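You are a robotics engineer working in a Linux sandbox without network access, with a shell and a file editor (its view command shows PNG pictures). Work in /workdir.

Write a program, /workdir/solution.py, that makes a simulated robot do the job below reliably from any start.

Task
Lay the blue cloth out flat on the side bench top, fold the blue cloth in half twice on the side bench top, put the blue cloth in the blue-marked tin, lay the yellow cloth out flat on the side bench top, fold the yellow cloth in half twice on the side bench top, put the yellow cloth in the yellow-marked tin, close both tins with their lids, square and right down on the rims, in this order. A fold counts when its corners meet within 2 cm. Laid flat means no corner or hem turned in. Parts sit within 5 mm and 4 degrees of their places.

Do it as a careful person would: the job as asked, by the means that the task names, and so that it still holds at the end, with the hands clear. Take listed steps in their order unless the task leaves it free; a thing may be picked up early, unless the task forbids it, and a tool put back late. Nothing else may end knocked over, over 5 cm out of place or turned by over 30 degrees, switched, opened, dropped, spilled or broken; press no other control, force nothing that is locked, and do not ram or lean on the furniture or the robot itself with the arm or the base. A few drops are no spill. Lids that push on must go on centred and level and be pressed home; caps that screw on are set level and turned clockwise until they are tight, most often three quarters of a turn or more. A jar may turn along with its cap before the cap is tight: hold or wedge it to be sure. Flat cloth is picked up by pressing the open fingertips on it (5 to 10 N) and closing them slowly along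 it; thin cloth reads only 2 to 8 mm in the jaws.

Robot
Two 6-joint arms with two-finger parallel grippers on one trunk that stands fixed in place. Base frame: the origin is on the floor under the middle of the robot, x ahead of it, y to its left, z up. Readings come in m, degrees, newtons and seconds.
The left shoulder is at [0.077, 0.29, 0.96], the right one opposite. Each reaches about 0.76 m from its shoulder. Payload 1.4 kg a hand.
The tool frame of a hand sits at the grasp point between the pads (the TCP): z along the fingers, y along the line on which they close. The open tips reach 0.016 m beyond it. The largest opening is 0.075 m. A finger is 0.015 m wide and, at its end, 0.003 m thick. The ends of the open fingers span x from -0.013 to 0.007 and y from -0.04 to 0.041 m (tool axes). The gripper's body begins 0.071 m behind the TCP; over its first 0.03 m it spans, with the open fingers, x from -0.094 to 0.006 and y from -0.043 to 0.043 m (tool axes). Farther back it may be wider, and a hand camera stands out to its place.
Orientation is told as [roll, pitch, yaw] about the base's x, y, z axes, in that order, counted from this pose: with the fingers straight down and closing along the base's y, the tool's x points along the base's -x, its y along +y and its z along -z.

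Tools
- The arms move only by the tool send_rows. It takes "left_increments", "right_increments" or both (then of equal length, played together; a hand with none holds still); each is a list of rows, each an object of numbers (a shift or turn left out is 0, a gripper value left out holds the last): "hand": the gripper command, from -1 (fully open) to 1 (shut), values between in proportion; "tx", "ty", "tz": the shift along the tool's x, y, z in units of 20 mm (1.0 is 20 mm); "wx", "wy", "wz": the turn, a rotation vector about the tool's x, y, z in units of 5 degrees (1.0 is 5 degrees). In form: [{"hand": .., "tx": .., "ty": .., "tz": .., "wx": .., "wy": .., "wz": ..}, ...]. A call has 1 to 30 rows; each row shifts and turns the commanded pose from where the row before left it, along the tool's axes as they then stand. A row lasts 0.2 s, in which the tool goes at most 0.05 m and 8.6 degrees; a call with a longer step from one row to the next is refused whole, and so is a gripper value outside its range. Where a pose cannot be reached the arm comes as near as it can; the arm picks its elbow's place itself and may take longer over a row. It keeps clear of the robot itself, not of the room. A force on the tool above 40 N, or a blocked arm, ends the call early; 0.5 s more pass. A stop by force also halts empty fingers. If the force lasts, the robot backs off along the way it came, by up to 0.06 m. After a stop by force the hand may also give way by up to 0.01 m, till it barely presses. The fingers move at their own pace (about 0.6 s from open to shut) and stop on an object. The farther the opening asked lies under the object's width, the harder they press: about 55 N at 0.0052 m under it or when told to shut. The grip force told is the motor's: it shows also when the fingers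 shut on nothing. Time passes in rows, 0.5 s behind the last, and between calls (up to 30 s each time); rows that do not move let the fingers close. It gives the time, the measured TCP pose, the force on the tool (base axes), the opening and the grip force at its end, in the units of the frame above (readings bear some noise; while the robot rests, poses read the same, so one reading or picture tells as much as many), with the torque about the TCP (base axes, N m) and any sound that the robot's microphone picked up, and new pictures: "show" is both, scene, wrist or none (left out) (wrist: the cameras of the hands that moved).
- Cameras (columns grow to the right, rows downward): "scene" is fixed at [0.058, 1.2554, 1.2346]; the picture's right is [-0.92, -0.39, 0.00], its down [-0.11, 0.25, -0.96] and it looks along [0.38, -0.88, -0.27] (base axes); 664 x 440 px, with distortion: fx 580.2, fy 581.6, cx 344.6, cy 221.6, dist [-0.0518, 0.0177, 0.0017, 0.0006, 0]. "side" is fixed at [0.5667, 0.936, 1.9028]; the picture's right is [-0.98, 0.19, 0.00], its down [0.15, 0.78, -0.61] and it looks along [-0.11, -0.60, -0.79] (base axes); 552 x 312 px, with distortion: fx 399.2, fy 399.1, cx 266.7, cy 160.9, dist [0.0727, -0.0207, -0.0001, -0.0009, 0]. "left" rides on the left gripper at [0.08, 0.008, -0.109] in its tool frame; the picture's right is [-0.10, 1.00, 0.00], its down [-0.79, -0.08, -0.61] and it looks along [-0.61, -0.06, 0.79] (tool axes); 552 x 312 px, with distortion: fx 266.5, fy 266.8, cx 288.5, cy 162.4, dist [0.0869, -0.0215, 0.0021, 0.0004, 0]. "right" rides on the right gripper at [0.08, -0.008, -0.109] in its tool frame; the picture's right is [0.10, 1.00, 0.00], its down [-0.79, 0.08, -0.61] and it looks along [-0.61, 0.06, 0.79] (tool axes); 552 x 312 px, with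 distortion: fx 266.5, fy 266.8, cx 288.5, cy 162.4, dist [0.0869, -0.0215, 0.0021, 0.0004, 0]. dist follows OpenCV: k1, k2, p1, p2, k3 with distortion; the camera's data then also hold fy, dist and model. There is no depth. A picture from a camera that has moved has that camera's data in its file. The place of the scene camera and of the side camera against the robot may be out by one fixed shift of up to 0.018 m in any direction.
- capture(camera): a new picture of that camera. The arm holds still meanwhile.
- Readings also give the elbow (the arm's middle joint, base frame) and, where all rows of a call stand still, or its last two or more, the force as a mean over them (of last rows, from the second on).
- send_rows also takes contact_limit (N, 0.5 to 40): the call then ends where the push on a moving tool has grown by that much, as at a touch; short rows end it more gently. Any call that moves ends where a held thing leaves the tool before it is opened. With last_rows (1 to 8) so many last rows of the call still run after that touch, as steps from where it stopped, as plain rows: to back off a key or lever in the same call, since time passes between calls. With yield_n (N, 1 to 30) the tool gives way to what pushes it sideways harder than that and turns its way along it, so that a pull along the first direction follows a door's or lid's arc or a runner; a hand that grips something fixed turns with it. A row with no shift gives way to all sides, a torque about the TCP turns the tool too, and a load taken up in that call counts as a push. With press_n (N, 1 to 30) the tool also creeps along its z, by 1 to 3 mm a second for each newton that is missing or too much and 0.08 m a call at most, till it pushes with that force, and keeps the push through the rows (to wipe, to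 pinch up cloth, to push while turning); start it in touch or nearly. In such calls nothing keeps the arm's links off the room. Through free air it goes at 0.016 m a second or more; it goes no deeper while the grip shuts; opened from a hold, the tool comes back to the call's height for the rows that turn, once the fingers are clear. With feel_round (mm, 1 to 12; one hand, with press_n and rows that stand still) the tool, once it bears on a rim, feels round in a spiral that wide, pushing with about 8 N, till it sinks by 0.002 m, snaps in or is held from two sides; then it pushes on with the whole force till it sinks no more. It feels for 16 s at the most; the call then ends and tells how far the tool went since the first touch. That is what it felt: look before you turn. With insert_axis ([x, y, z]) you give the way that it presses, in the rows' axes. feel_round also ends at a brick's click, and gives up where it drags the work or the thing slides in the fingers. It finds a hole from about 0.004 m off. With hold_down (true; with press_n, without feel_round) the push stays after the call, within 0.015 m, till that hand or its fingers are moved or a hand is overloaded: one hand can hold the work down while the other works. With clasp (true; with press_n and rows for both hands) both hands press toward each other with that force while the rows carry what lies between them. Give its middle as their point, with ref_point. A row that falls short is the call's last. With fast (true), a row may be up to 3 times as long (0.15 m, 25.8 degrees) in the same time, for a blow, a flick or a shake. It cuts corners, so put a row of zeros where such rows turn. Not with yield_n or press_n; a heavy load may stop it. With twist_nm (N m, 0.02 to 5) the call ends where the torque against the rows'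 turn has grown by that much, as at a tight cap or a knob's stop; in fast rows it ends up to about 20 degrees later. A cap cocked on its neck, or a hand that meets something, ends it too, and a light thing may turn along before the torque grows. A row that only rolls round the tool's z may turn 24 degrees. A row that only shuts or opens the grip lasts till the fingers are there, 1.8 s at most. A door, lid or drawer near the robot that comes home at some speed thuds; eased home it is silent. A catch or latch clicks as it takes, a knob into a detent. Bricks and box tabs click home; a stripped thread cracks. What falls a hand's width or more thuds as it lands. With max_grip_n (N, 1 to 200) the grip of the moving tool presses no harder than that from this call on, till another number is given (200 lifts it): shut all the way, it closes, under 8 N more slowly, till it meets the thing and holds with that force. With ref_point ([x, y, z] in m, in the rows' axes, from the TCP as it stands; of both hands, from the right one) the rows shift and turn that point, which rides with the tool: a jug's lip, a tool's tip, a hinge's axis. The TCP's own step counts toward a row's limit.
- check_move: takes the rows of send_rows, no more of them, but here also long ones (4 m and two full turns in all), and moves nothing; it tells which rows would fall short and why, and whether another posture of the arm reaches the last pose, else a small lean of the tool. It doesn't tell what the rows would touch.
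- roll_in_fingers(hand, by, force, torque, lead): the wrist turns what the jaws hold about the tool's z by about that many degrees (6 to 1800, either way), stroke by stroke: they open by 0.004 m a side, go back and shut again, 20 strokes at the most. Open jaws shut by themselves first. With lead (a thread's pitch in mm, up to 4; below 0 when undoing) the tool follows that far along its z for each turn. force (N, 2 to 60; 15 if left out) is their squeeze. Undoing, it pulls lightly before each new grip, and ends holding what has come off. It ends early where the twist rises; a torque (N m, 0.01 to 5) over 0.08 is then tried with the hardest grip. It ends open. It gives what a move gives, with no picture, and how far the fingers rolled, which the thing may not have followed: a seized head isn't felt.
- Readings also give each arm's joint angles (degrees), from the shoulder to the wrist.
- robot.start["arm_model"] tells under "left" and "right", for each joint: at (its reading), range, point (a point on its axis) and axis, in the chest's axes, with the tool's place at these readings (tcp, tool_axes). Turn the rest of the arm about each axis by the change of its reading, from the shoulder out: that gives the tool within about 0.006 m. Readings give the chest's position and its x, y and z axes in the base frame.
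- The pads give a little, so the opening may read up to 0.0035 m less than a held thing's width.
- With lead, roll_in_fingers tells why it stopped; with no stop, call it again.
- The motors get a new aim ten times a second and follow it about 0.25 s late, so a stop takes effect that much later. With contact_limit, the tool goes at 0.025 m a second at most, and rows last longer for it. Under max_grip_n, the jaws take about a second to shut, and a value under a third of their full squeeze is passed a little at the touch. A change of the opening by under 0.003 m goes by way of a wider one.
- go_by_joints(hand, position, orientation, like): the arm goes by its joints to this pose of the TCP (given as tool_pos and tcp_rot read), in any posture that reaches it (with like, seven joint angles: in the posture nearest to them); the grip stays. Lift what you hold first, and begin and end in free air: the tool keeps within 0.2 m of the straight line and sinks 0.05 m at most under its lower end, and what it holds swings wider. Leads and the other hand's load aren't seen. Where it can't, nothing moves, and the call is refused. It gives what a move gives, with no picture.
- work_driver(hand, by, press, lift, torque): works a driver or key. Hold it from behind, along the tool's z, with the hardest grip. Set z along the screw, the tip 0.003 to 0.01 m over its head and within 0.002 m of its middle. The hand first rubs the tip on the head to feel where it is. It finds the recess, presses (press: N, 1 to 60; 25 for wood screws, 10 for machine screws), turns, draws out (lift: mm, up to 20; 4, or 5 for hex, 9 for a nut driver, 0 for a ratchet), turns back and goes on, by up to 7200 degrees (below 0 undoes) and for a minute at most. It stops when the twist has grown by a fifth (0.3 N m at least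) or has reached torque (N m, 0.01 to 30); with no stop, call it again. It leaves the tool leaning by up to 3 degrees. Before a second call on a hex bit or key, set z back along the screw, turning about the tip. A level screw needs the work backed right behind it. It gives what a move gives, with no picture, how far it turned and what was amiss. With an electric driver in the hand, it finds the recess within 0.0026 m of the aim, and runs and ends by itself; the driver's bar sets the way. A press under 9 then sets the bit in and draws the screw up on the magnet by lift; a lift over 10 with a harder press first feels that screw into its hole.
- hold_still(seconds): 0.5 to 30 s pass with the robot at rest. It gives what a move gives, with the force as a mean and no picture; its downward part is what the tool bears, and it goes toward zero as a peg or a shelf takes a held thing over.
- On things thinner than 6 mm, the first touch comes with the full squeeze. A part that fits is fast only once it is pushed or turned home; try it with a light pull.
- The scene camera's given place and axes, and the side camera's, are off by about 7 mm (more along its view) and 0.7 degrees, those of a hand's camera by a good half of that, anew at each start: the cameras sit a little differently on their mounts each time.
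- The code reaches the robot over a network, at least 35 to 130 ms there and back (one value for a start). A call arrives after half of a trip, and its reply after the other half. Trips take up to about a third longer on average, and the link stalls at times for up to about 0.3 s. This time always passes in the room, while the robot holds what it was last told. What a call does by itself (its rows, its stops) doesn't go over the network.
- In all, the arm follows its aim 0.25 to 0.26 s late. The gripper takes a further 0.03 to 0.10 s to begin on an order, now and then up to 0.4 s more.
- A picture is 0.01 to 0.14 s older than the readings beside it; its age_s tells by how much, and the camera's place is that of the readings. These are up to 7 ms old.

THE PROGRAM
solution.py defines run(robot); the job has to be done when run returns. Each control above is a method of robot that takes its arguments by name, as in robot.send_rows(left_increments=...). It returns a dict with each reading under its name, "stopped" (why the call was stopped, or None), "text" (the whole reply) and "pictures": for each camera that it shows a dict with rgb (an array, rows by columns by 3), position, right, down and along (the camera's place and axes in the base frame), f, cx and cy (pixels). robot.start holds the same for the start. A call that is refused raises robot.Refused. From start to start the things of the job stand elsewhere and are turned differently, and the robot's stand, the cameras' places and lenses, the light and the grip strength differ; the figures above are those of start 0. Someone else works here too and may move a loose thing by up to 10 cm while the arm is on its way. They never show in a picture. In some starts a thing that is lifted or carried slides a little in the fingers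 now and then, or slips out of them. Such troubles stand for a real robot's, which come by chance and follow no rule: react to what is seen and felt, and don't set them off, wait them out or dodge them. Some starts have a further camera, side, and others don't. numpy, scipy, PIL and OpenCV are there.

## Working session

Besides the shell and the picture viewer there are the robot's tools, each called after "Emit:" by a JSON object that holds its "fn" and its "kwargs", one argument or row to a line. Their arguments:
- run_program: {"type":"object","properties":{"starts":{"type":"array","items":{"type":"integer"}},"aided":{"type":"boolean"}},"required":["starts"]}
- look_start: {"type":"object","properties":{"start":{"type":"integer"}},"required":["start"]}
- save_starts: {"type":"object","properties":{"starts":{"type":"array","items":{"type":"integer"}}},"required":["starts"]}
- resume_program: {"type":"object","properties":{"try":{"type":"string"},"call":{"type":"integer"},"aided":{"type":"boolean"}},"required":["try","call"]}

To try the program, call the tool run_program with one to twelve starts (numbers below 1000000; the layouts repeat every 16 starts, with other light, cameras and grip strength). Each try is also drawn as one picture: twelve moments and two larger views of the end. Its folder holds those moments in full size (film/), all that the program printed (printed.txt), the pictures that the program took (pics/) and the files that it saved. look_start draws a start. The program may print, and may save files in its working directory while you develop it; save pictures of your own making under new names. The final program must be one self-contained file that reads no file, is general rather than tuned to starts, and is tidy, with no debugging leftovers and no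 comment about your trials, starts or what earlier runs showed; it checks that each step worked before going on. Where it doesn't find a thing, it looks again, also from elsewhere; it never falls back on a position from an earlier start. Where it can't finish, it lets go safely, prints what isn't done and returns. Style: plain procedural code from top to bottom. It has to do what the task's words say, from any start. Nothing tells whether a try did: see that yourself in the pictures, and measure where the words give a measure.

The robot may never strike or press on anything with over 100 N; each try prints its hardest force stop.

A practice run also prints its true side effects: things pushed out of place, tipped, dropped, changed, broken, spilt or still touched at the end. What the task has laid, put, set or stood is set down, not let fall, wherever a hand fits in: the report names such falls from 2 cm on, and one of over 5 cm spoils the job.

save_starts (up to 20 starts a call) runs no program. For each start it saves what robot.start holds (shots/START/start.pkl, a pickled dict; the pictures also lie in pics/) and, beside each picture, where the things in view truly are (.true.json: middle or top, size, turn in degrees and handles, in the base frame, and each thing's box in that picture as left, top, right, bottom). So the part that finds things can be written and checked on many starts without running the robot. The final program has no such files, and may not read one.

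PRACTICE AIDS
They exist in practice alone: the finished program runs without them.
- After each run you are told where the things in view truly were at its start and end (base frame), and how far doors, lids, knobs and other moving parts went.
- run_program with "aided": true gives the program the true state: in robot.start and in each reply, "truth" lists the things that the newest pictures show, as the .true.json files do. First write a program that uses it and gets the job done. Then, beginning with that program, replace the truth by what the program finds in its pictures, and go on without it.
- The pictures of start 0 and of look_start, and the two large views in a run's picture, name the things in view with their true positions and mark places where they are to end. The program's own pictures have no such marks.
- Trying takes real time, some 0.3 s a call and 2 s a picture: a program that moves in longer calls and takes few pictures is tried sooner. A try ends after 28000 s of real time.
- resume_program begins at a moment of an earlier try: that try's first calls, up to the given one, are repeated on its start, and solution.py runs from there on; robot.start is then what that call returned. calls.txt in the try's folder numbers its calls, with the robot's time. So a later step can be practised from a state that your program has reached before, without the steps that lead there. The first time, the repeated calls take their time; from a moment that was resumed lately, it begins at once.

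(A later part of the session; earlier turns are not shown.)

```bash
cd /workdir/dev; cat p5_flat.py p8_run.py x_flat.py x_f2.py; cat rec.py
```

```text
# ---------------------------------------------------------------- laying flat

SPANS = np.array([[[0, 3], [1, 2]], [[0, 1], [3, 2]], [[0, 2], [1, 3]]])  # between corners: across, along and diagonal


def spread(plan, middle):
    """Lift the cloth by the held edge and lay it down, trailing behind that edge.

    The hands come down backward, which lays out the tips that dangle beyond them.
    """
    way, gap = np.array([plan["way"], 0]), max(grip["gap"] for grip in plan["grips"].values())
    first, last = middle - way * (CLOTH / 2 + 0.07), middle + way * (CLOTH / 2 - 0.03)
    first[0] = max(first[0], STATE["near"] - 0.03, ARMS["left"]["base"][0] + 0.18)
    route = ((first + way * 0.01, 0.215), (first + way * 0.06, 0.19), (first + way * 0.12, 0.155), (last - way * 0.01, 0.036), (last, 0.026))
    if not (hang(plan, first, CLOTH + 0.03) and carry([edge_at(plan, spot + overhang(plan), up) for spot, up in route], stride=0.02)):
        return False
    outward = {hand: unit((plan["rotations"][hand] @ grip["rotation"].T @ np.r_[grip["bite"][0] - grip["bite"][1], 0])[:2])
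               for hand, grip in plan["grips"].items()}
    slant = {hand: unit(way + SIDE[hand] * plan["line"]) for hand in HANDS}
    if not carry([{hand: here(hand, 0.004, -0.02 * slant[hand]) for hand in HANDS}], stride=0.005, rest=1):
        return False
    print("laid")  #DEV
    release({hand: outward[hand] * gap / 2 + 0.022 * slant[hand] for hand in HANDS}, gap, 5)
    iron(outward)
    return rise(HANDS, 0.08, stride=0.02)


def iron(ways):
    """Brush the open fingers outward over the tips that stand up beyond them, and press those flat."""
    steps = ((0, 0.005), (0, 0.009), (0, 0.009), (0.005, 0.008), (0.01, 0.007), (0.013, 0.005), (0.013, 0.003), (0.013, 0.001))
    play({hand: [within_reach(hand, tip_pose(tip_of(measured(hand))[:2] + way * out, up, aimed(hand)[1])) for out, up in steps]
          for hand, way in ways.items()}, push=[0] * len(steps) + [1, 2], rest=3, free=False)


def draw_out(colour, shape, gap):
    """Lift the heap by a corner, or else by a tip of it, and trail it over the free part of the bench."""
    corners, (vertices, bend) = find_corners(shape), find_vertices(shape)
    options = [(grip["cost"] + 2 * (k not in corners) + (not shape["hem"][k]) + STATE["chance"].uniform(0, 0.7)
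                + tried_before(grip["target"]), grip)
               for k in list(vertices[bend[vertices] > 0]) + list(range(0, len(bend), 80))
               for grip in find_grips("left", shape, shape["outline"][k], gap)]
    if not options:
        return False
    grip = min(options, key=lambda option: option[0])[1]
    STATE["tried"].append(grip["target"])
    if not pinch(colour, {"left": grip}):
        return False
    tail, head = work_spot(colour) + [0.05, -0.1], work_spot(colour) + [-0.04, 0.17]
    rotation = attitude(np.clip(yaw_of(aimed("left")[1]), -50 * DEG, 20 * DEG))
    top = tip_pose(tail, 0.33, rotation)
    up = [here("left", 0.05), here("left", 0.2, (shape["middle"] - grip["target"]) / 2), straight(here("left", 0.33), top, 2)[0], top]
    down = [tip_pose(tail + (head - tail) * part, height, rotation) for part, height in ((0.2, 0.25), (0.9, 0.03), (1, 0.008))]
    if not (carry([{"left": pose} for pose in up], stride=0.03, rest=3) and carry([{"left": pose} for pose in down])):
        return False
    release({"left": unit(head - tail) * PINCH_GAP / 2})
    return rise(["left"], 0.08, stride=0.02)


def tried_before(target):
    """The extra cost of a target for the attempts that have just failed near it."""
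    return 2.5 * sum(distance(target, tried) < 0.03 for tried in STATE["tried"])


def rated_edges(shape):
    """Pairs of outline points to spread the cloth by, the best first: ends of a hem, or tips far apart."""
    outline, corners, (vertices, bend) = shape["outline"], find_corners(shape), find_vertices(shape)
    pairs = []
    for first, last in find_hems(shape):
        length = (last - first) % len(outline) * 0.001
        if 0.13 < length < 1.1 * CLOTH:
            loose = [k not in corners for k in (first, last)]
            pairs.append((max(CLOTH - length, 0) / 0.025 + 1.5 * sum(loose), first, last, (CLOTH - length) * (loose[1] - loose[0])))
    for a, b in itertools.combinations(vertices[bend[vertices] > 0], 2):
        length = distance(outline[a], outline[b])
        if length > 0.16:
            crosswise = length > 1.17 * CLOTH and shape["area"] > 0.42 * CLOTH ** 2
            pairs.append((10 - 8 * length + 4 * crosswise + sum(k not in corners for k in (a, b)), a, b, 0))
    return sorted([(cost + STATE["chance"].uniform(0, 0.7) + tried_before(outline[a]) + tried_before(outline[b]),
                    outline[a], outline[b], *rest) for cost, a, b, *rest in pairs], key=lambda edge: edge[0])


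def find_quad(shape):
    """Corners of the four-sided figure that fits the outline: near right, far right, far left, near left."""
    outline = shape["outline"]
    middle, _, angle = cv2.minAreaRect(outline.astype(np.float32))
    sides = []
    for normal in wrap(angle * DEG, np.pi / 2) + np.array([2, 3, 0, 1]) * np.pi / 2:
        out, along = (outline - middle) @ toward(normal), (outline - middle) @ toward(normal + np.pi / 2)
        sides.append(fit_line(outline[out.max() - out < np.minimum(along.max() - np.abs(along) - 0.01, out.max())]))
    return np.array([meeting(sides[k], sides[(k + 1) % 4]) for k in range(4)])


def off_outline(shape, points):
    return np.linalg.norm(shape["outline"] - points[:, None], axis=2).min(1)


def corner_indices(shape):
    """Indices of the outline's farthest points along its diagonals: near right, far right, far left, near left."""
    quad = find_quad(shape)
    return [(shape["outline"] @ diagonal(quad, k)).argmax() for k in range(4)]


def diagonal(quad, k):
    return unit(unit(quad[k] - quad[k - 1]) + unit(quad[k] - quad[(k + 1) % 4]))


def outline_corners(shape):
    return shape["outline"][corner_indices(shape)]


def best_view(shape, spot):
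    """The view that shows the spot from nearest and steepest, with no finger in the way."""
    def merit(view):
        way = view["place"] - above(spot, 0)
        shown = sample(view, ~grown(ARMS[view["hand"]]["fingers"], 9), grid(spot, 0.04, 0.004)).mean()
        return shown ** 8 * way[2] / (way @ way) ** 2

    return max(shape["views"], key=merit)


def tip_angle(colour, shape, tip, out):
    """The angle of the outline at a corner that points this way."""
    near = cloth_shape([best_view(shape, tip - out * 0.015)], colour, tip, 0.075, 0.002, 0.0007)
    if near is None:
        return np.pi
    reach = np.where(np.linalg.norm(near["outline"] - tip, axis=1) < 0.03, near["outline"] @ out, -1)
    steps = reach.argmax() + np.arange(-25, 26)
    outline = np.roll(near["outline"], -round(steps[reach.take(steps, mode="wrap") > reach.max() - 0.005].mean()), 0)
    return np.arccos(unit(outline[6:13].mean(0) - outline[0]) @ unit(outline[-12:-5].mean(0) - outline[0]) * 0.9999)


def corner_faults(colour, shape):
    """For each corner of a spread cloth: whether its tip curls down, which blunts it, whether it is turned in, and how far it falls short."""
    quad, corners = find_quad(shape), outline_corners(shape)
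    angles = np.array([tip_angle(colour, shape, corners[k], diagonal(quad, k)) for k in range(4)])
    short = np.array([np.sort(slack(shape)[(SPANS == k).any(2)])[:2].mean() for k in range(4)])
    print("flat? area %.2f" % (shape["area"] / CLOTH ** 2), np.round(slack(shape).ravel() * 1e3), np.round(angles / DEG), np.round(off_outline(shape, quad) * 1e3))  #DEV
    return angles > 140 * DEG, (angles > 150 * DEG) & (off_outline(shape, quad) > 0.009), short


def slack(shape):
    """By how much the corners are too close together, for each of the SPANS."""
    ends = outline_corners(shape)[SPANS]
    return CLOTH * np.sqrt([[1], [1], [2]]) - np.linalg.norm(ends[:, :, 0] - ends[:, :, 1], axis=2)


def stances(hand, spots, other):
    """Lists of poses in which the hand presses its shut fingertips on the spots, leaning away from the other place."""
    base, found = ARMS[hand]["base"], []
    far = max(spots, key=lambda spot: distance(spot, base))
    for yaw, lean in itertools.product((0, -45, 45, -90, 90), (0, 16, 32)):
        upright = tip_pose(far, 0.01, attitude(heading(far - base[:2]) + yaw * DEG))
        rotation = within_reach(hand, leant(upright, lean * DEG, heading(other - spots[0])))[1]
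        poses = [tip_pose(spot, 0, rotation) for spot in spots]
        if all(leeway(hand, pose) > 0 and clear_of_tins(pose) for pose in poses):
            found.append((np.arccos(min(-rotation[2, 2], 1)) + abs(yaw) * DEG / 6, poses))
    return found


def put_down(hand, pose, push, sweep=(0, 0)):
    """Bring the shut fingertips down on a place and press; they come in along the sweep."""
    high, *path = (within_reach(hand, (pose[0] + up * UP - back * np.r_[sweep, 0], pose[1]))
                   for back, up in ((0, 0.07), (1, 0.02), (1, 0.011), (0.7, 0.008), (0.4, 0.006), (0.1, 0.004), (0, 0)))
    if not (travel({hand: high}, gaps={hand: 0}) and move({hand: path[0]}, stride=0.02, rest=2)):
        return False
    settle({hand: path[0]}, 0.002)
    return play({hand: path[1:]}, push=[0] * 5 + [push / 2, push], rest=2, free=False)


def stroke(lines, sweeps, push):
    """Press a hand's shut fingertips on the start of each of two lines and draw them along, both at once."""
    for line in lines:
        while in_tins(line[1], 0.022) and distance(*line) > 0.004:
            line[1] += unit(line[0] - line[1]) * 0.004
    options = [(a[0] + b[0], dict(zip(hands, (a[1], b[1])))) for hands in (HANDS, HANDS[::-1]) for a, b in
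               itertools.product(stances(hands[0], lines[0], lines[1][0]), stances(hands[1], lines[1], lines[0][0]))]
    for _, poses in sorted(options, key=lambda option: option[0]):
        if all(clearance({hand: within_reach(hand, (first[0] + up * UP, first[1])) for (hand, (first, _)), up in zip(poses.items(), lifts)})
               > ARM_ROOM + 0.018 for lifts in ((0, 0), (0, 0.07), (0.08, 0.08))):
            if all(put_down(hand, poses[hand][0], push, sweep) for hand, sweep in zip(poses, sweeps)):
                play({hand: straight(*ends, 5) for hand, ends in poses.items()}, push=push, rest=2, free=False)
                print("  stroked", *[(hand[0], np.round(tip_of(a)[:2], 2), round(distance(a[0], b[0]) * 1e3), fingers(hand, tip_of(a)[:2], unit(b[0] - a[0])[:2]).split("inner")[1][:-7]) for hand, (a, b) in poses.items()])  #DEV
            rise(HANDS, 0.03, stride=0.015)
            return rise(HANDS, CLEAR, gaps=dict.fromkeys(HANDS, PINCH_GAP))
    print("no stance")  #DEV
    return False


def stretch(shape, curled):
    """Press the tips flat and draw apart those between which the cloth is slackest; tell whether the hands could.

    The fingers come in over a tip that stands up from the inside, and over one that curls down from the outside.
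    """
    corners, quad, short = outline_corners(shape), find_quad(shape), slack(shape)
    worst = (short.max(1) - [0.004, 0.004, 0]).argmax() if short.max() > 0.005 else 2
    done = []
    for ends, length in zip(SPANS[worst], short[worst]):
        if length > 0.004 or curled[ends].any() or not STATE["stretches"]:
            spots = [corners[k] + diagonal(quad, k) * (np.clip((quad[k] - corners[k]) @ diagonal(quad, k), 0, 0.01) * 0.6 * ~curled[k] - 0.008)
                     for k in ends]
            done.append(stroke([[a, a + unit(a - b) * (max(length, 0) / 2 + 0.013)] for a, b in (spots, spots[::-1])],
                               [diagonal(quad, k) * (-0.008 if curled[k] else 0.016) for k in ends], 4))
    return any(done)


def riding(hand, spot, frames):
    """Lists of poses, each with its cost, in which the hand presses on the spot while the cloth slides through the frames."""
    found = []
    for yaw, (lean, way) in itertools.product(np.arange(-180, 180, 20) * DEG, ((0, 0), (14, 180), (26, 180), (16, 120), (30, 120))):
        upright = [composed(frame, tip_pose(spot, 0, attitude(yaw))) for frame in frames]
        if all(abs(solve(hand, pose)[5]) < 115 * DEG for pose in upright):
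            poses = [within_reach(hand, leant(pose, lean * DEG, -SIDE[hand] * way * DEG)) for pose in upright]
            if all(leeway(hand, pose) > 0 and clear_of_tins(pose) for pose in poses):
                found.append((max(np.arccos(min(-pose[1][2, 2], 1)) for pose in poses), poses))
    return found


def slide(goals, ahead=0.0, stride=0.014):
    """Slide the cloth on under both hands' fingertips."""
    line = unit(tip_of(goals["left"]) - tip_of(goals["right"]))[:2]
    return move({hand: within_reach(hand, (pose[0] + [ahead, 0, 0], pose[1])) for hand, pose in goals.items()}, stride,
                push=3, slants={hand: 0.3 * SIDE[hand] * line for hand in HANDS}, rest=1, free=False)


def comb(colour, shape, k, angle):
    """Slide a corner whose tip is tucked under just past the bench's edge and back, so that the edge hooks the tip out.

    The corner then points so many degrees off straight ahead.
    """
    quad, home = find_quad(shape), work_spot(colour)
    out, middle = diagonal(quad, k), quad.mean(0)
    tip = quad[k] - out * np.clip(2 * (quad[k] - outline_corners(shape)[k]) @ out, 0.021, 0.043)
    swing = np.copysign(angle * DEG, out[1]) - heading(out)
    edge = np.array([STATE["near"] - (turn(swing * UP)[:2, :2] @ (tip - middle))[0], home[1]])
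    stops = [(middle + (home - middle) * part, swing * part) for part in (0, 1 / 3, 2 / 3, 1)]
    stops += [(edge - [0.012, 0], swing), (edge - [0.04, 0], swing), (home, np.copysign(135 * DEG, out[1]) - heading(out))]
    frames = [composed((np.r_[spot, 0], turn(turned * UP)), (-np.r_[middle, 0], np.eye(3))) for spot, turned in stops]
    options = [(a[0] + b[0], dict(zip(hands, (a[1], b[1])))) for hands in (HANDS, HANDS[::-1]) for a, b in
               itertools.product(riding(hands[0], tip - out * 0.05, frames), riding(hands[1], quad[k - 2] + out * 0.05, frames))]
    for _, paths in sorted(options, key=lambda option: option[0]):
        route, (lead, other) = [dict(zip(paths, poses)) for poses in zip(*paths.values())], paths
        lifted = [{hand: (pose[0] + up * UP, pose[1]) for (hand, pose), up in zip(route[0].items(), (0, 0.07))}]
        if all(clearance(poses) > ARM_ROOM + 0.012 for poses in route[::-1] + lifted):
            break
    else:
        print("no stance to comb", len(options))  #DEV
        return False
    print("comb", k, "swing %.0f lead %s cost %.0f" % (swing / DEG, lead, _ / DEG), np.round((tip - quad[k]) @ out * 1e3), "near", round(STATE["near"] * 1e3))  #DEV
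    if all(put_down(hand, route[0][hand], 3) for hand in paths) and all(slide(goals) for goals in route[1:4]):
        for beyond in (0.004, 0.011, 0.018):
            ahead = 0.012 - beyond
            for _ in range(2):  # the hands lag behind
                slide(route[4], ahead)
                ahead = 0.012 - beyond - np.clip((tip_of(measured(lead)) - tip_of(aimed(lead)))[0], 0, 0.015)
            slide(route[4], 0.06, 0.008)
        slide(route[3])
        slide(route[-1])
    rise(HANDS, 0.03, stride=0.015)
    rise(HANDS, CLEAR, gaps=dict.fromkeys(HANDS, PINCH_GAP))
    STATE["cloths"][colour] = around(home, 0.16)
    return True


def respread(colour, shape, edges):
    """Spread the cloth by the best of these edges, or draw it out with one hand where two get no farther.

    If the last try didn't open it, the fingers take a narrower bite, which leaves the lower layers.
    """
    stalled = shape["area"] < min(STATE["area"] + 0.05 * CLOTH ** 2, 0.6 * CLOTH ** 2)
    STATE.update(area=shape["area"], stalls=(STATE["stalls"] + 1) * stalled, stretches=0, combings=0)
    gap = 0.033 if stalled else PINCH_GAP
    plan = None if STATE["stalls"] % 3 == 2 else plan_hold(shape, edges, gap)
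    if plan is None:
        done = draw_out(colour, shape, gap)
    else:
        print("plan: way", plan["way"], "cost %.1f" % plan["cost"])  #DEV
        STATE["tried"] += [grip["target"] for grip in plan["grips"].values()]
        done = pinch_both(colour, plan) and spread(plan, work_spot(colour) + [0, plan["shift"]])
    if done:
        STATE["cloths"][colour], STATE["tried"] = around(work_spot(colour), 0.16), []


def flatten(colour, shape, tolerance):
    """Tell whether the cloth lies flat, with its tips pressed; if it doesn't, spread, comb or stretch it once."""
    edges = rated_edges(shape)[:8]
    if shape["area"] > 0.8 * CLOTH ** 2:
        (curled, tucked, short), corners, worst = corner_faults(colour, shape), outline_corners(shape), slack(shape).max()
        fault = max(worst, 0.024 * tucked.any(), 0.011 * curled.any(), (0.99 - shape["area"] / CLOTH ** 2) * CLOTH)
        if STATE["stretches"] and fault < tolerance + 0.002 * STATE["stretches"]:
            return True
        if tucked.any() and worst < 0.06 and STATE["combings"] < 1 + tucked.sum():
            STATE.update(stretches=0, combings=STATE["combings"] + 1)
            if any(comb(colour, shape, k, angle) for k in (1, 2, 0, 3)[::(-1) ** STATE["combings"]] if tucked[k] for angle in (140, 155, 125)):
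                return False
        if worst < (0.025 if tucked.any() else 0.045) and STATE["stretches"] < (1 if tucked.any() else 3) and stretch(shape, curled):
            STATE["stretches"] += 1
            return False
        faults = np.maximum(3 * tucked, np.clip(short / 0.01, 0, 4)) + list(map(tried_before, corners))
        edges = [(cost + 4, *rest) for cost, *rest in edges[:3]] + [
            (faults[ends].sum() + STATE["chance"].uniform(0, 1), *corners[ends], 0) for ends in SPANS[:2].reshape(4, 2)]
    respread(colour, shape, edges)
    return False


# ---------------------------------------------------------------- the job

def do_job():
    """Do the steps in their order; return what is left undone."""
    if not calibrate():
        return ["anything: the tins and the bench top weren't recognised"]
    find_bench(STATE["survey"])
    park(["right"])
    for colour in COLOURS:
        STATE["colour"] = colour  #DEV
        for _ in range(3):
            if colour not in STATE["cloths"]:
                search_bench()
        if not (colour in STATE["cloths"] and put_away(colour)):
            return [f"folding and putting away the {each} cloth" for each in COLOURS[COLOURS.index(colour):]] + ["closing the tins"]
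    park(["left"])
    return [f"closing the {colour}-marked tin" for colour in COLOURS[::-1] if not close_tin(colour)]


def run(robot):
    set_up(robot)
    undone = do_job()
    set_down(None)
    park()
    print("not done: " + "; ".join(undone) if undone else "all steps done")

LIMIT=1400
def OVER(): return STATE['reply']['time']>LIMIT
_ff,_cf,_lt=fold_fault,corner_fault,lies_in_tin
def fold_fault(*a): return _ff(*a)-.02
def corner_fault(*a): return _cf(*a)-.04
def lies_in_tin(c):
    ok=_lt(c); P=np.array(rep('final')['own_corners']); mark('tin')
    return ok and np.linalg.norm(P-P[:,None],axis=2).max()<.026
def run(robot):
    begin(robot)
    for colour in COLOURS[::1-2*(START//16%2)]:
        STATE['colour']=colour; print('COLOUR',colour)
        if not put_away(colour): break

def OVER(): return False
V=dict(part=.22,g2=.038,over=.004,tilt=(-2.7,-2.7),lead=(.2,.2),g4=.044,stow=1,iron=1,slow=2,p4=.4,n4=9)
def run(robot):
    V.update(variant()); restore(robot,V['at']); shape=STATE['shape']; colour=STATE['colour']; rep('start')
    if not second_fold(colour,shape): return
    shape=survey_cloth(colour); STATE['shape']=shape; fold_fault(shape,2); mark('two')
    if V['stow'] and stow(colour,shape): views_of('right',around(STATE['tins'][colour],0.08),2,True)

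# ================= DEV ONLY =================
import os, pickle, time, sys, traceback, builtins, copy
REC = dict(views=[], calls=[], notes=[])
START = int(os.getcwd().split('start')[-1].split('_')[0]) if 'start' in os.getcwd() else -1
_T0 = time.time()
def print(*a, **k):
    with open('log.txt', 'a') as f:
        builtins.print('[%d %.0fs %.0fr]' % (len(REC['calls']), STATE['reply']['time'] if 'reply' in STATE else 0, time.time() - _T0), *a, file=f)
np.set_printoptions(precision=3, suppress=True, linewidth=200)
class Rec:
    def __init__(s, robot): s.r = robot; s.start = robot.start; s.Refused = robot.Refused
    def __getattr__(s, name):
        def call(**k):
            try: out = getattr(s.r, name)(**k)
            except s.r.Refused:
                print('refused',name); raise
            REC['calls'].append(dict(name=name, out={a: b for a, b in out.items() if a not in ('pictures', 'text', 'truth')}, cmd={h:ARMS[h]['command'] for h in ARMS},by=[f.name for f in traceback.extract_stack()[-6:-1]]))
            if name == 'capture': REC['truth'] = out.get('truth')
            for line in out['text'].splitlines():
                if 'sound' in line or 'heard' in line or 'short' in line: print('   >>', line[:200])
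            return out
        return call
_look = look
def keep(v, tag):
    d = {k: x for k, x in v.items() if k != 'rgb'}
    d.update(png=cv2.imencode('.png', v['rgb'])[1], tag=tag, colour=STATE.get('colour'), truth=REC.get('truth'), call=len(REC['calls']), time=STATE['reply']['time']); v['id'] = d['id'] = len(REC['views']); REC['views'].append(d)
def look(hand, tag=None):
    v = _look(hand); v['truth'] = REC.get('truth')
    keep(v, tag or '/'.join(f.name for f in traceback.extract_stack()[-4:-1] if f.name[0] != '<')); return v
def snap(cam, tag=''):
    v = dict(STATE['robot'].capture(camera=cam)['pictures'][cam]); v['hand'] = cam; keep(v, tag); return v
def truth(name, cam='side', tag=None):
    for c in (cam, 'scene'):
        if c not in STATE['robot'].start['pictures'] and c == 'side' and not REC.get('resumed'): continue
        if tag: snap(c, tag)
        else: STATE['robot'].capture(camera=c)
        t = [t for t in REC['truth'] or [] if t['name'] == name]
        if t: return t if 'lid' in name else t[0]
def mark(name):
    STATE['reply'] = STATE['robot'].hold_still(seconds=0.5)
    n = len(REC['calls']) + REC.get('base', 0)
    pickle.dump(dict(ARMS=ARMS, STATE={k: v for k, v in STATE.items() if k not in ('robot', 'survey')}, n=n), open(f'mark_{n}.pkl', 'wb')); print('MARK', name, n)
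def restore(robot, path):
    d = pickle.load(open('/workdir/runs/' + path, 'rb')); ARMS.update(d['ARMS']); STATE.update(d['STATE'], robot=robot); STATE.setdefault('tried',[]); STATE.setdefault('stretches',0); STATE.setdefault('combings',0); STATE.setdefault('deeper',0); STATE.setdefault('lids',{}); STATE.setdefault('closed',[]); REC.update(base=d['n'], resumed=True)
def dump():
    print('cpu %.0f'%time.process_time())
    pickle.dump(dict(REC, ARMS=ARMS, STATE={k: v for k, v in STATE.items() if k not in ('robot', 'survey')}), open('data.pkl', 'wb'))
def frame_fix(robot):
    T={t['name']:t for t in robot.start.get('truth') or []}
    if 'blue-marked tin' not in T or 'yellow-marked tin' not in T: return
    a,b=(np.array(T[c+'-marked tin']['top'][:2]) for c in COLOURS); p,q=(STATE['tins'][c] for c in COLOURS)
    R=turn(UP*(heading(q-p)-heading(b-a)))[:2,:2]; STATE['fix']=(R,(p+q)/2-R@(a+b)/2)
def mine(P):
    P=np.array(P,float); R,t=STATE['fix']; return np.concatenate([P[...,:2]@R.T+t,P[...,2:]-0.73],-1)
def DEV(tag,grip=None):
    if grip is not None and 'target' not in grip: return
    t=truth(STATE['colour']+' cloth',tag=None if grip is not None else tag,cam='side' if grip is not None else 'scene') if 'fix' in STATE else None
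    c=np.full((4,3),np.nan) if t is None else mine(t['own_corners'])
    if grip is not None:
        d=np.linalg.norm(c[:,:2]-grip['target'],axis=1); r=STATE['reply']
        print('  pinch',tag,np.round(grip['target'],2),'yaw %.0f lean %.0f'%(grip['yaw']/DEG,np.arccos(-grip['rotation'][2,2]*.99999)/DEG),'corner',d.argmin(),'off %.0f'%(d.min()*1e3),fingers(tag,grip['bite'][1] if grip['layers'] else np.mean(grip['bite'],0),unit(grip['bite'][1]-grip['bite'][0])))
    elif t is not None and tag!='taut': print(tag,'open',t['lies_open'],'top %.0f'%((t['top_z']-.73)*1e3),'sides',np.round(np.linalg.norm(c-np.roll(c,1,0),axis=1)*1e3),'diag',np.round(np.linalg.norm(c[:2]-c[2:],axis=1)*1e3),'z',np.round(c[:,2]*1e3))
    return t
_cloth_shape=cloth_shape
def cloth_shape(views,*a,**k):
    s=_cloth_shape(views,*a,**k); REC.setdefault('shapes',[]).append(([v.get('id') for v in views],a,k,sys._getframe(1).f_code.co_name)); return s
def begin(robot):
    set_up(robot); calibrate(); frame_fix(robot); find_bench(STATE['survey']); park(['right']); search_bench(); print('bench',STATE['near'],STATE['far'],{c:o.mean(0) for c,o in STATE['cloths'].items()}); mark('cal')
def rep(tag):
    n=STATE['colour']+' cloth'; t=truth(n,cam='scene',tag=tag) or truth(n) or truth(n,cam='right')
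    if not t: return print(tag,'no truth')
    c=mine(t['own_corners'])*1e3; d=np.linalg.norm(c[:,None]-c,axis=2); I=lambda v:str(np.round(v).astype(int).tolist()).replace(' ','')
    if d.max()>130:
        P=min([((0,1),(3,2)),((0,3),(1,2))],key=lambda P:d[P[0]]+d[P[1]]); P=sorted(P,key=lambda p:-c[p[0],1]); s='pairs '+' '.join('%.0f %s+%s'%(d[p],I(c[p[0]]),I(c[p[1]]-c[p[0]])) for p in P)
    else: s='all %.0f at %s %s'%(d.max(),I(c.mean(0)[:2]),I(c-np.r_[c.mean(0)[:2],0]))
    print(tag,s,'top %.0f'%((t['top_z']-.73)*1e3),t.get('lies_open'),*[I((tip_of(measured(h))-above([0,0],0))*1e3)+'%.1f'%(STATE['reply'][h+'_finger_gap']*1e3) for h in HANDS if ARMS[h]['gap']==0])
    return t
def MARK(plan):
    STATE['plan']=plan; rep('pinched'); mark('pinched'); return True
def variant():
    import fcntl
    with open('/workdir/dev/queue.txt','r+') as f:
        fcntl.flock(f,fcntl.LOCK_EX); L=f.read().splitlines(); f.seek(0); f.truncate(); f.write('\n'.join(L[1:]))
    print('VARIANT',L[0]); return eval('dict(%s)'%L[0])
def fingers(hand,origin,inward):
    p=measured(hand); r=STATE['reply']; g=r[hand+'_finger_gap']; y=p[1][:,1]*np.sign(p[1][:2,1]@inward); t=tip_of(p)-above(origin,0)
    o,i=t-y*g/2,t+y*g/2; F=np.array(r[hand+'_contact_force']); T=np.array(r[hand+'_ft_torque'])
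    return 'gap %.1f tilt %.1f outer %.0f,%.1f inner %.0f,%.1f F %.0f,%.0f T %.2f'%(g*1e3,np.arcsin(y[2])/DEG,o[:2]@inward*1e3,o[2]*1e3,i[:2]@inward*1e3,i[2]*1e3,F[:2]@inward,F[2],T[:2]@[inward[1],-inward[0]])
def LREP(tag,grip,colour=None):
    lid=composed(measured('right'),inverse(grip)); T={}
    for cam in ('right','left'):
        STATE['robot'].capture(camera=cam)
        for t in REC['truth'] or []: T.setdefault(t['name'],[]).append(t)
        if 'square tin lid' in T and 'strapped tin pair' in T: break
    if 'square tin lid' not in T: return print(tag,'no truth')
    t=min(T['square tin lid'],key=lambda t:distance(mine(t['centre']),lid[0])); c=lid[0]+lid[1][:,2]*.0175-above([0,0],0); r=STATE['reply']
    s='%s true-mine %s yaw %.1f tilt %s gap %.1f F %s'%(tag,np.round((mine(t['centre'])-c)*1e3),wrap(t['yaw']*DEG+heading(STATE['fix'][0][:,0])-heading(lid[1][:,0]),np.pi/2)/DEG,t['tilt'],r['right_finger_gap']*1e3,np.round(r['right_contact_force']))
    if colour and 'strapped tin pair' in T:
        p=T['strapped tin pair'][0]; q=np.array(p['centre'][:2])+toward(p['yaw']*DEG+np.pi/2)*(.091 if colour=='yellow' else -.091)
        s+=' | off tin %s z %.0f yaw %.0f pair %s %s'%(np.round((t['centre'][:2]-q)*1e3),(t['centre'][2]-.7475)*1e3,wrap(t['yaw']-p['yaw'],90),p['centre'][:2],p['yaw'])
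    print(s)
def restore_at(robot,run,n):
    d=pickle.load(open(f'/workdir/runs/{run}/data.pkl','rb')); ARMS.update(d['ARMS']); STATE.update(d['STATE'],robot=robot,reply=robot.start,tried=[]); REC.update(base=n,resumed=True)
    k=n-d.get('base',0)
    while 'left_tool_pos' not in d['calls'][k-1]['out']: k-=1
    STATE['reply']=dict(d['calls'][k-1]['out'],text='')
    for h in HANDS: ARMS[h].update(command=d['calls'][k-1]['cmd'][h],going=np.zeros(6),gap=OPEN,adrift=False); take_reading(h)
    t=truth(STATE['colour']+' cloth'); c=mine(t['own_corners'])[:,:2]; STATE['cloths'][STATE['colour']]=around(c.mean(0),0.15)
def EAR(tag):
    n=STATE['colour']+' cloth'; t=truth(n,cam='scene',tag='ear '+tag) or truth(n)
    if not t: return
    c=mine(t['own_corners'])*1e3; k=1 if c[1,0]<c[3,0] else 3
    print(' ear',tag,'x %.0f z %.0f diag %.0f'%(c[k,0]-STATE['near']*1e3,c[k,2],np.linalg.norm(c[1]-c[3])),'lag',[round((tip_of(measured(h))-tip_of(aimed(h)))[0]*1e3) for h in HANDS])
```

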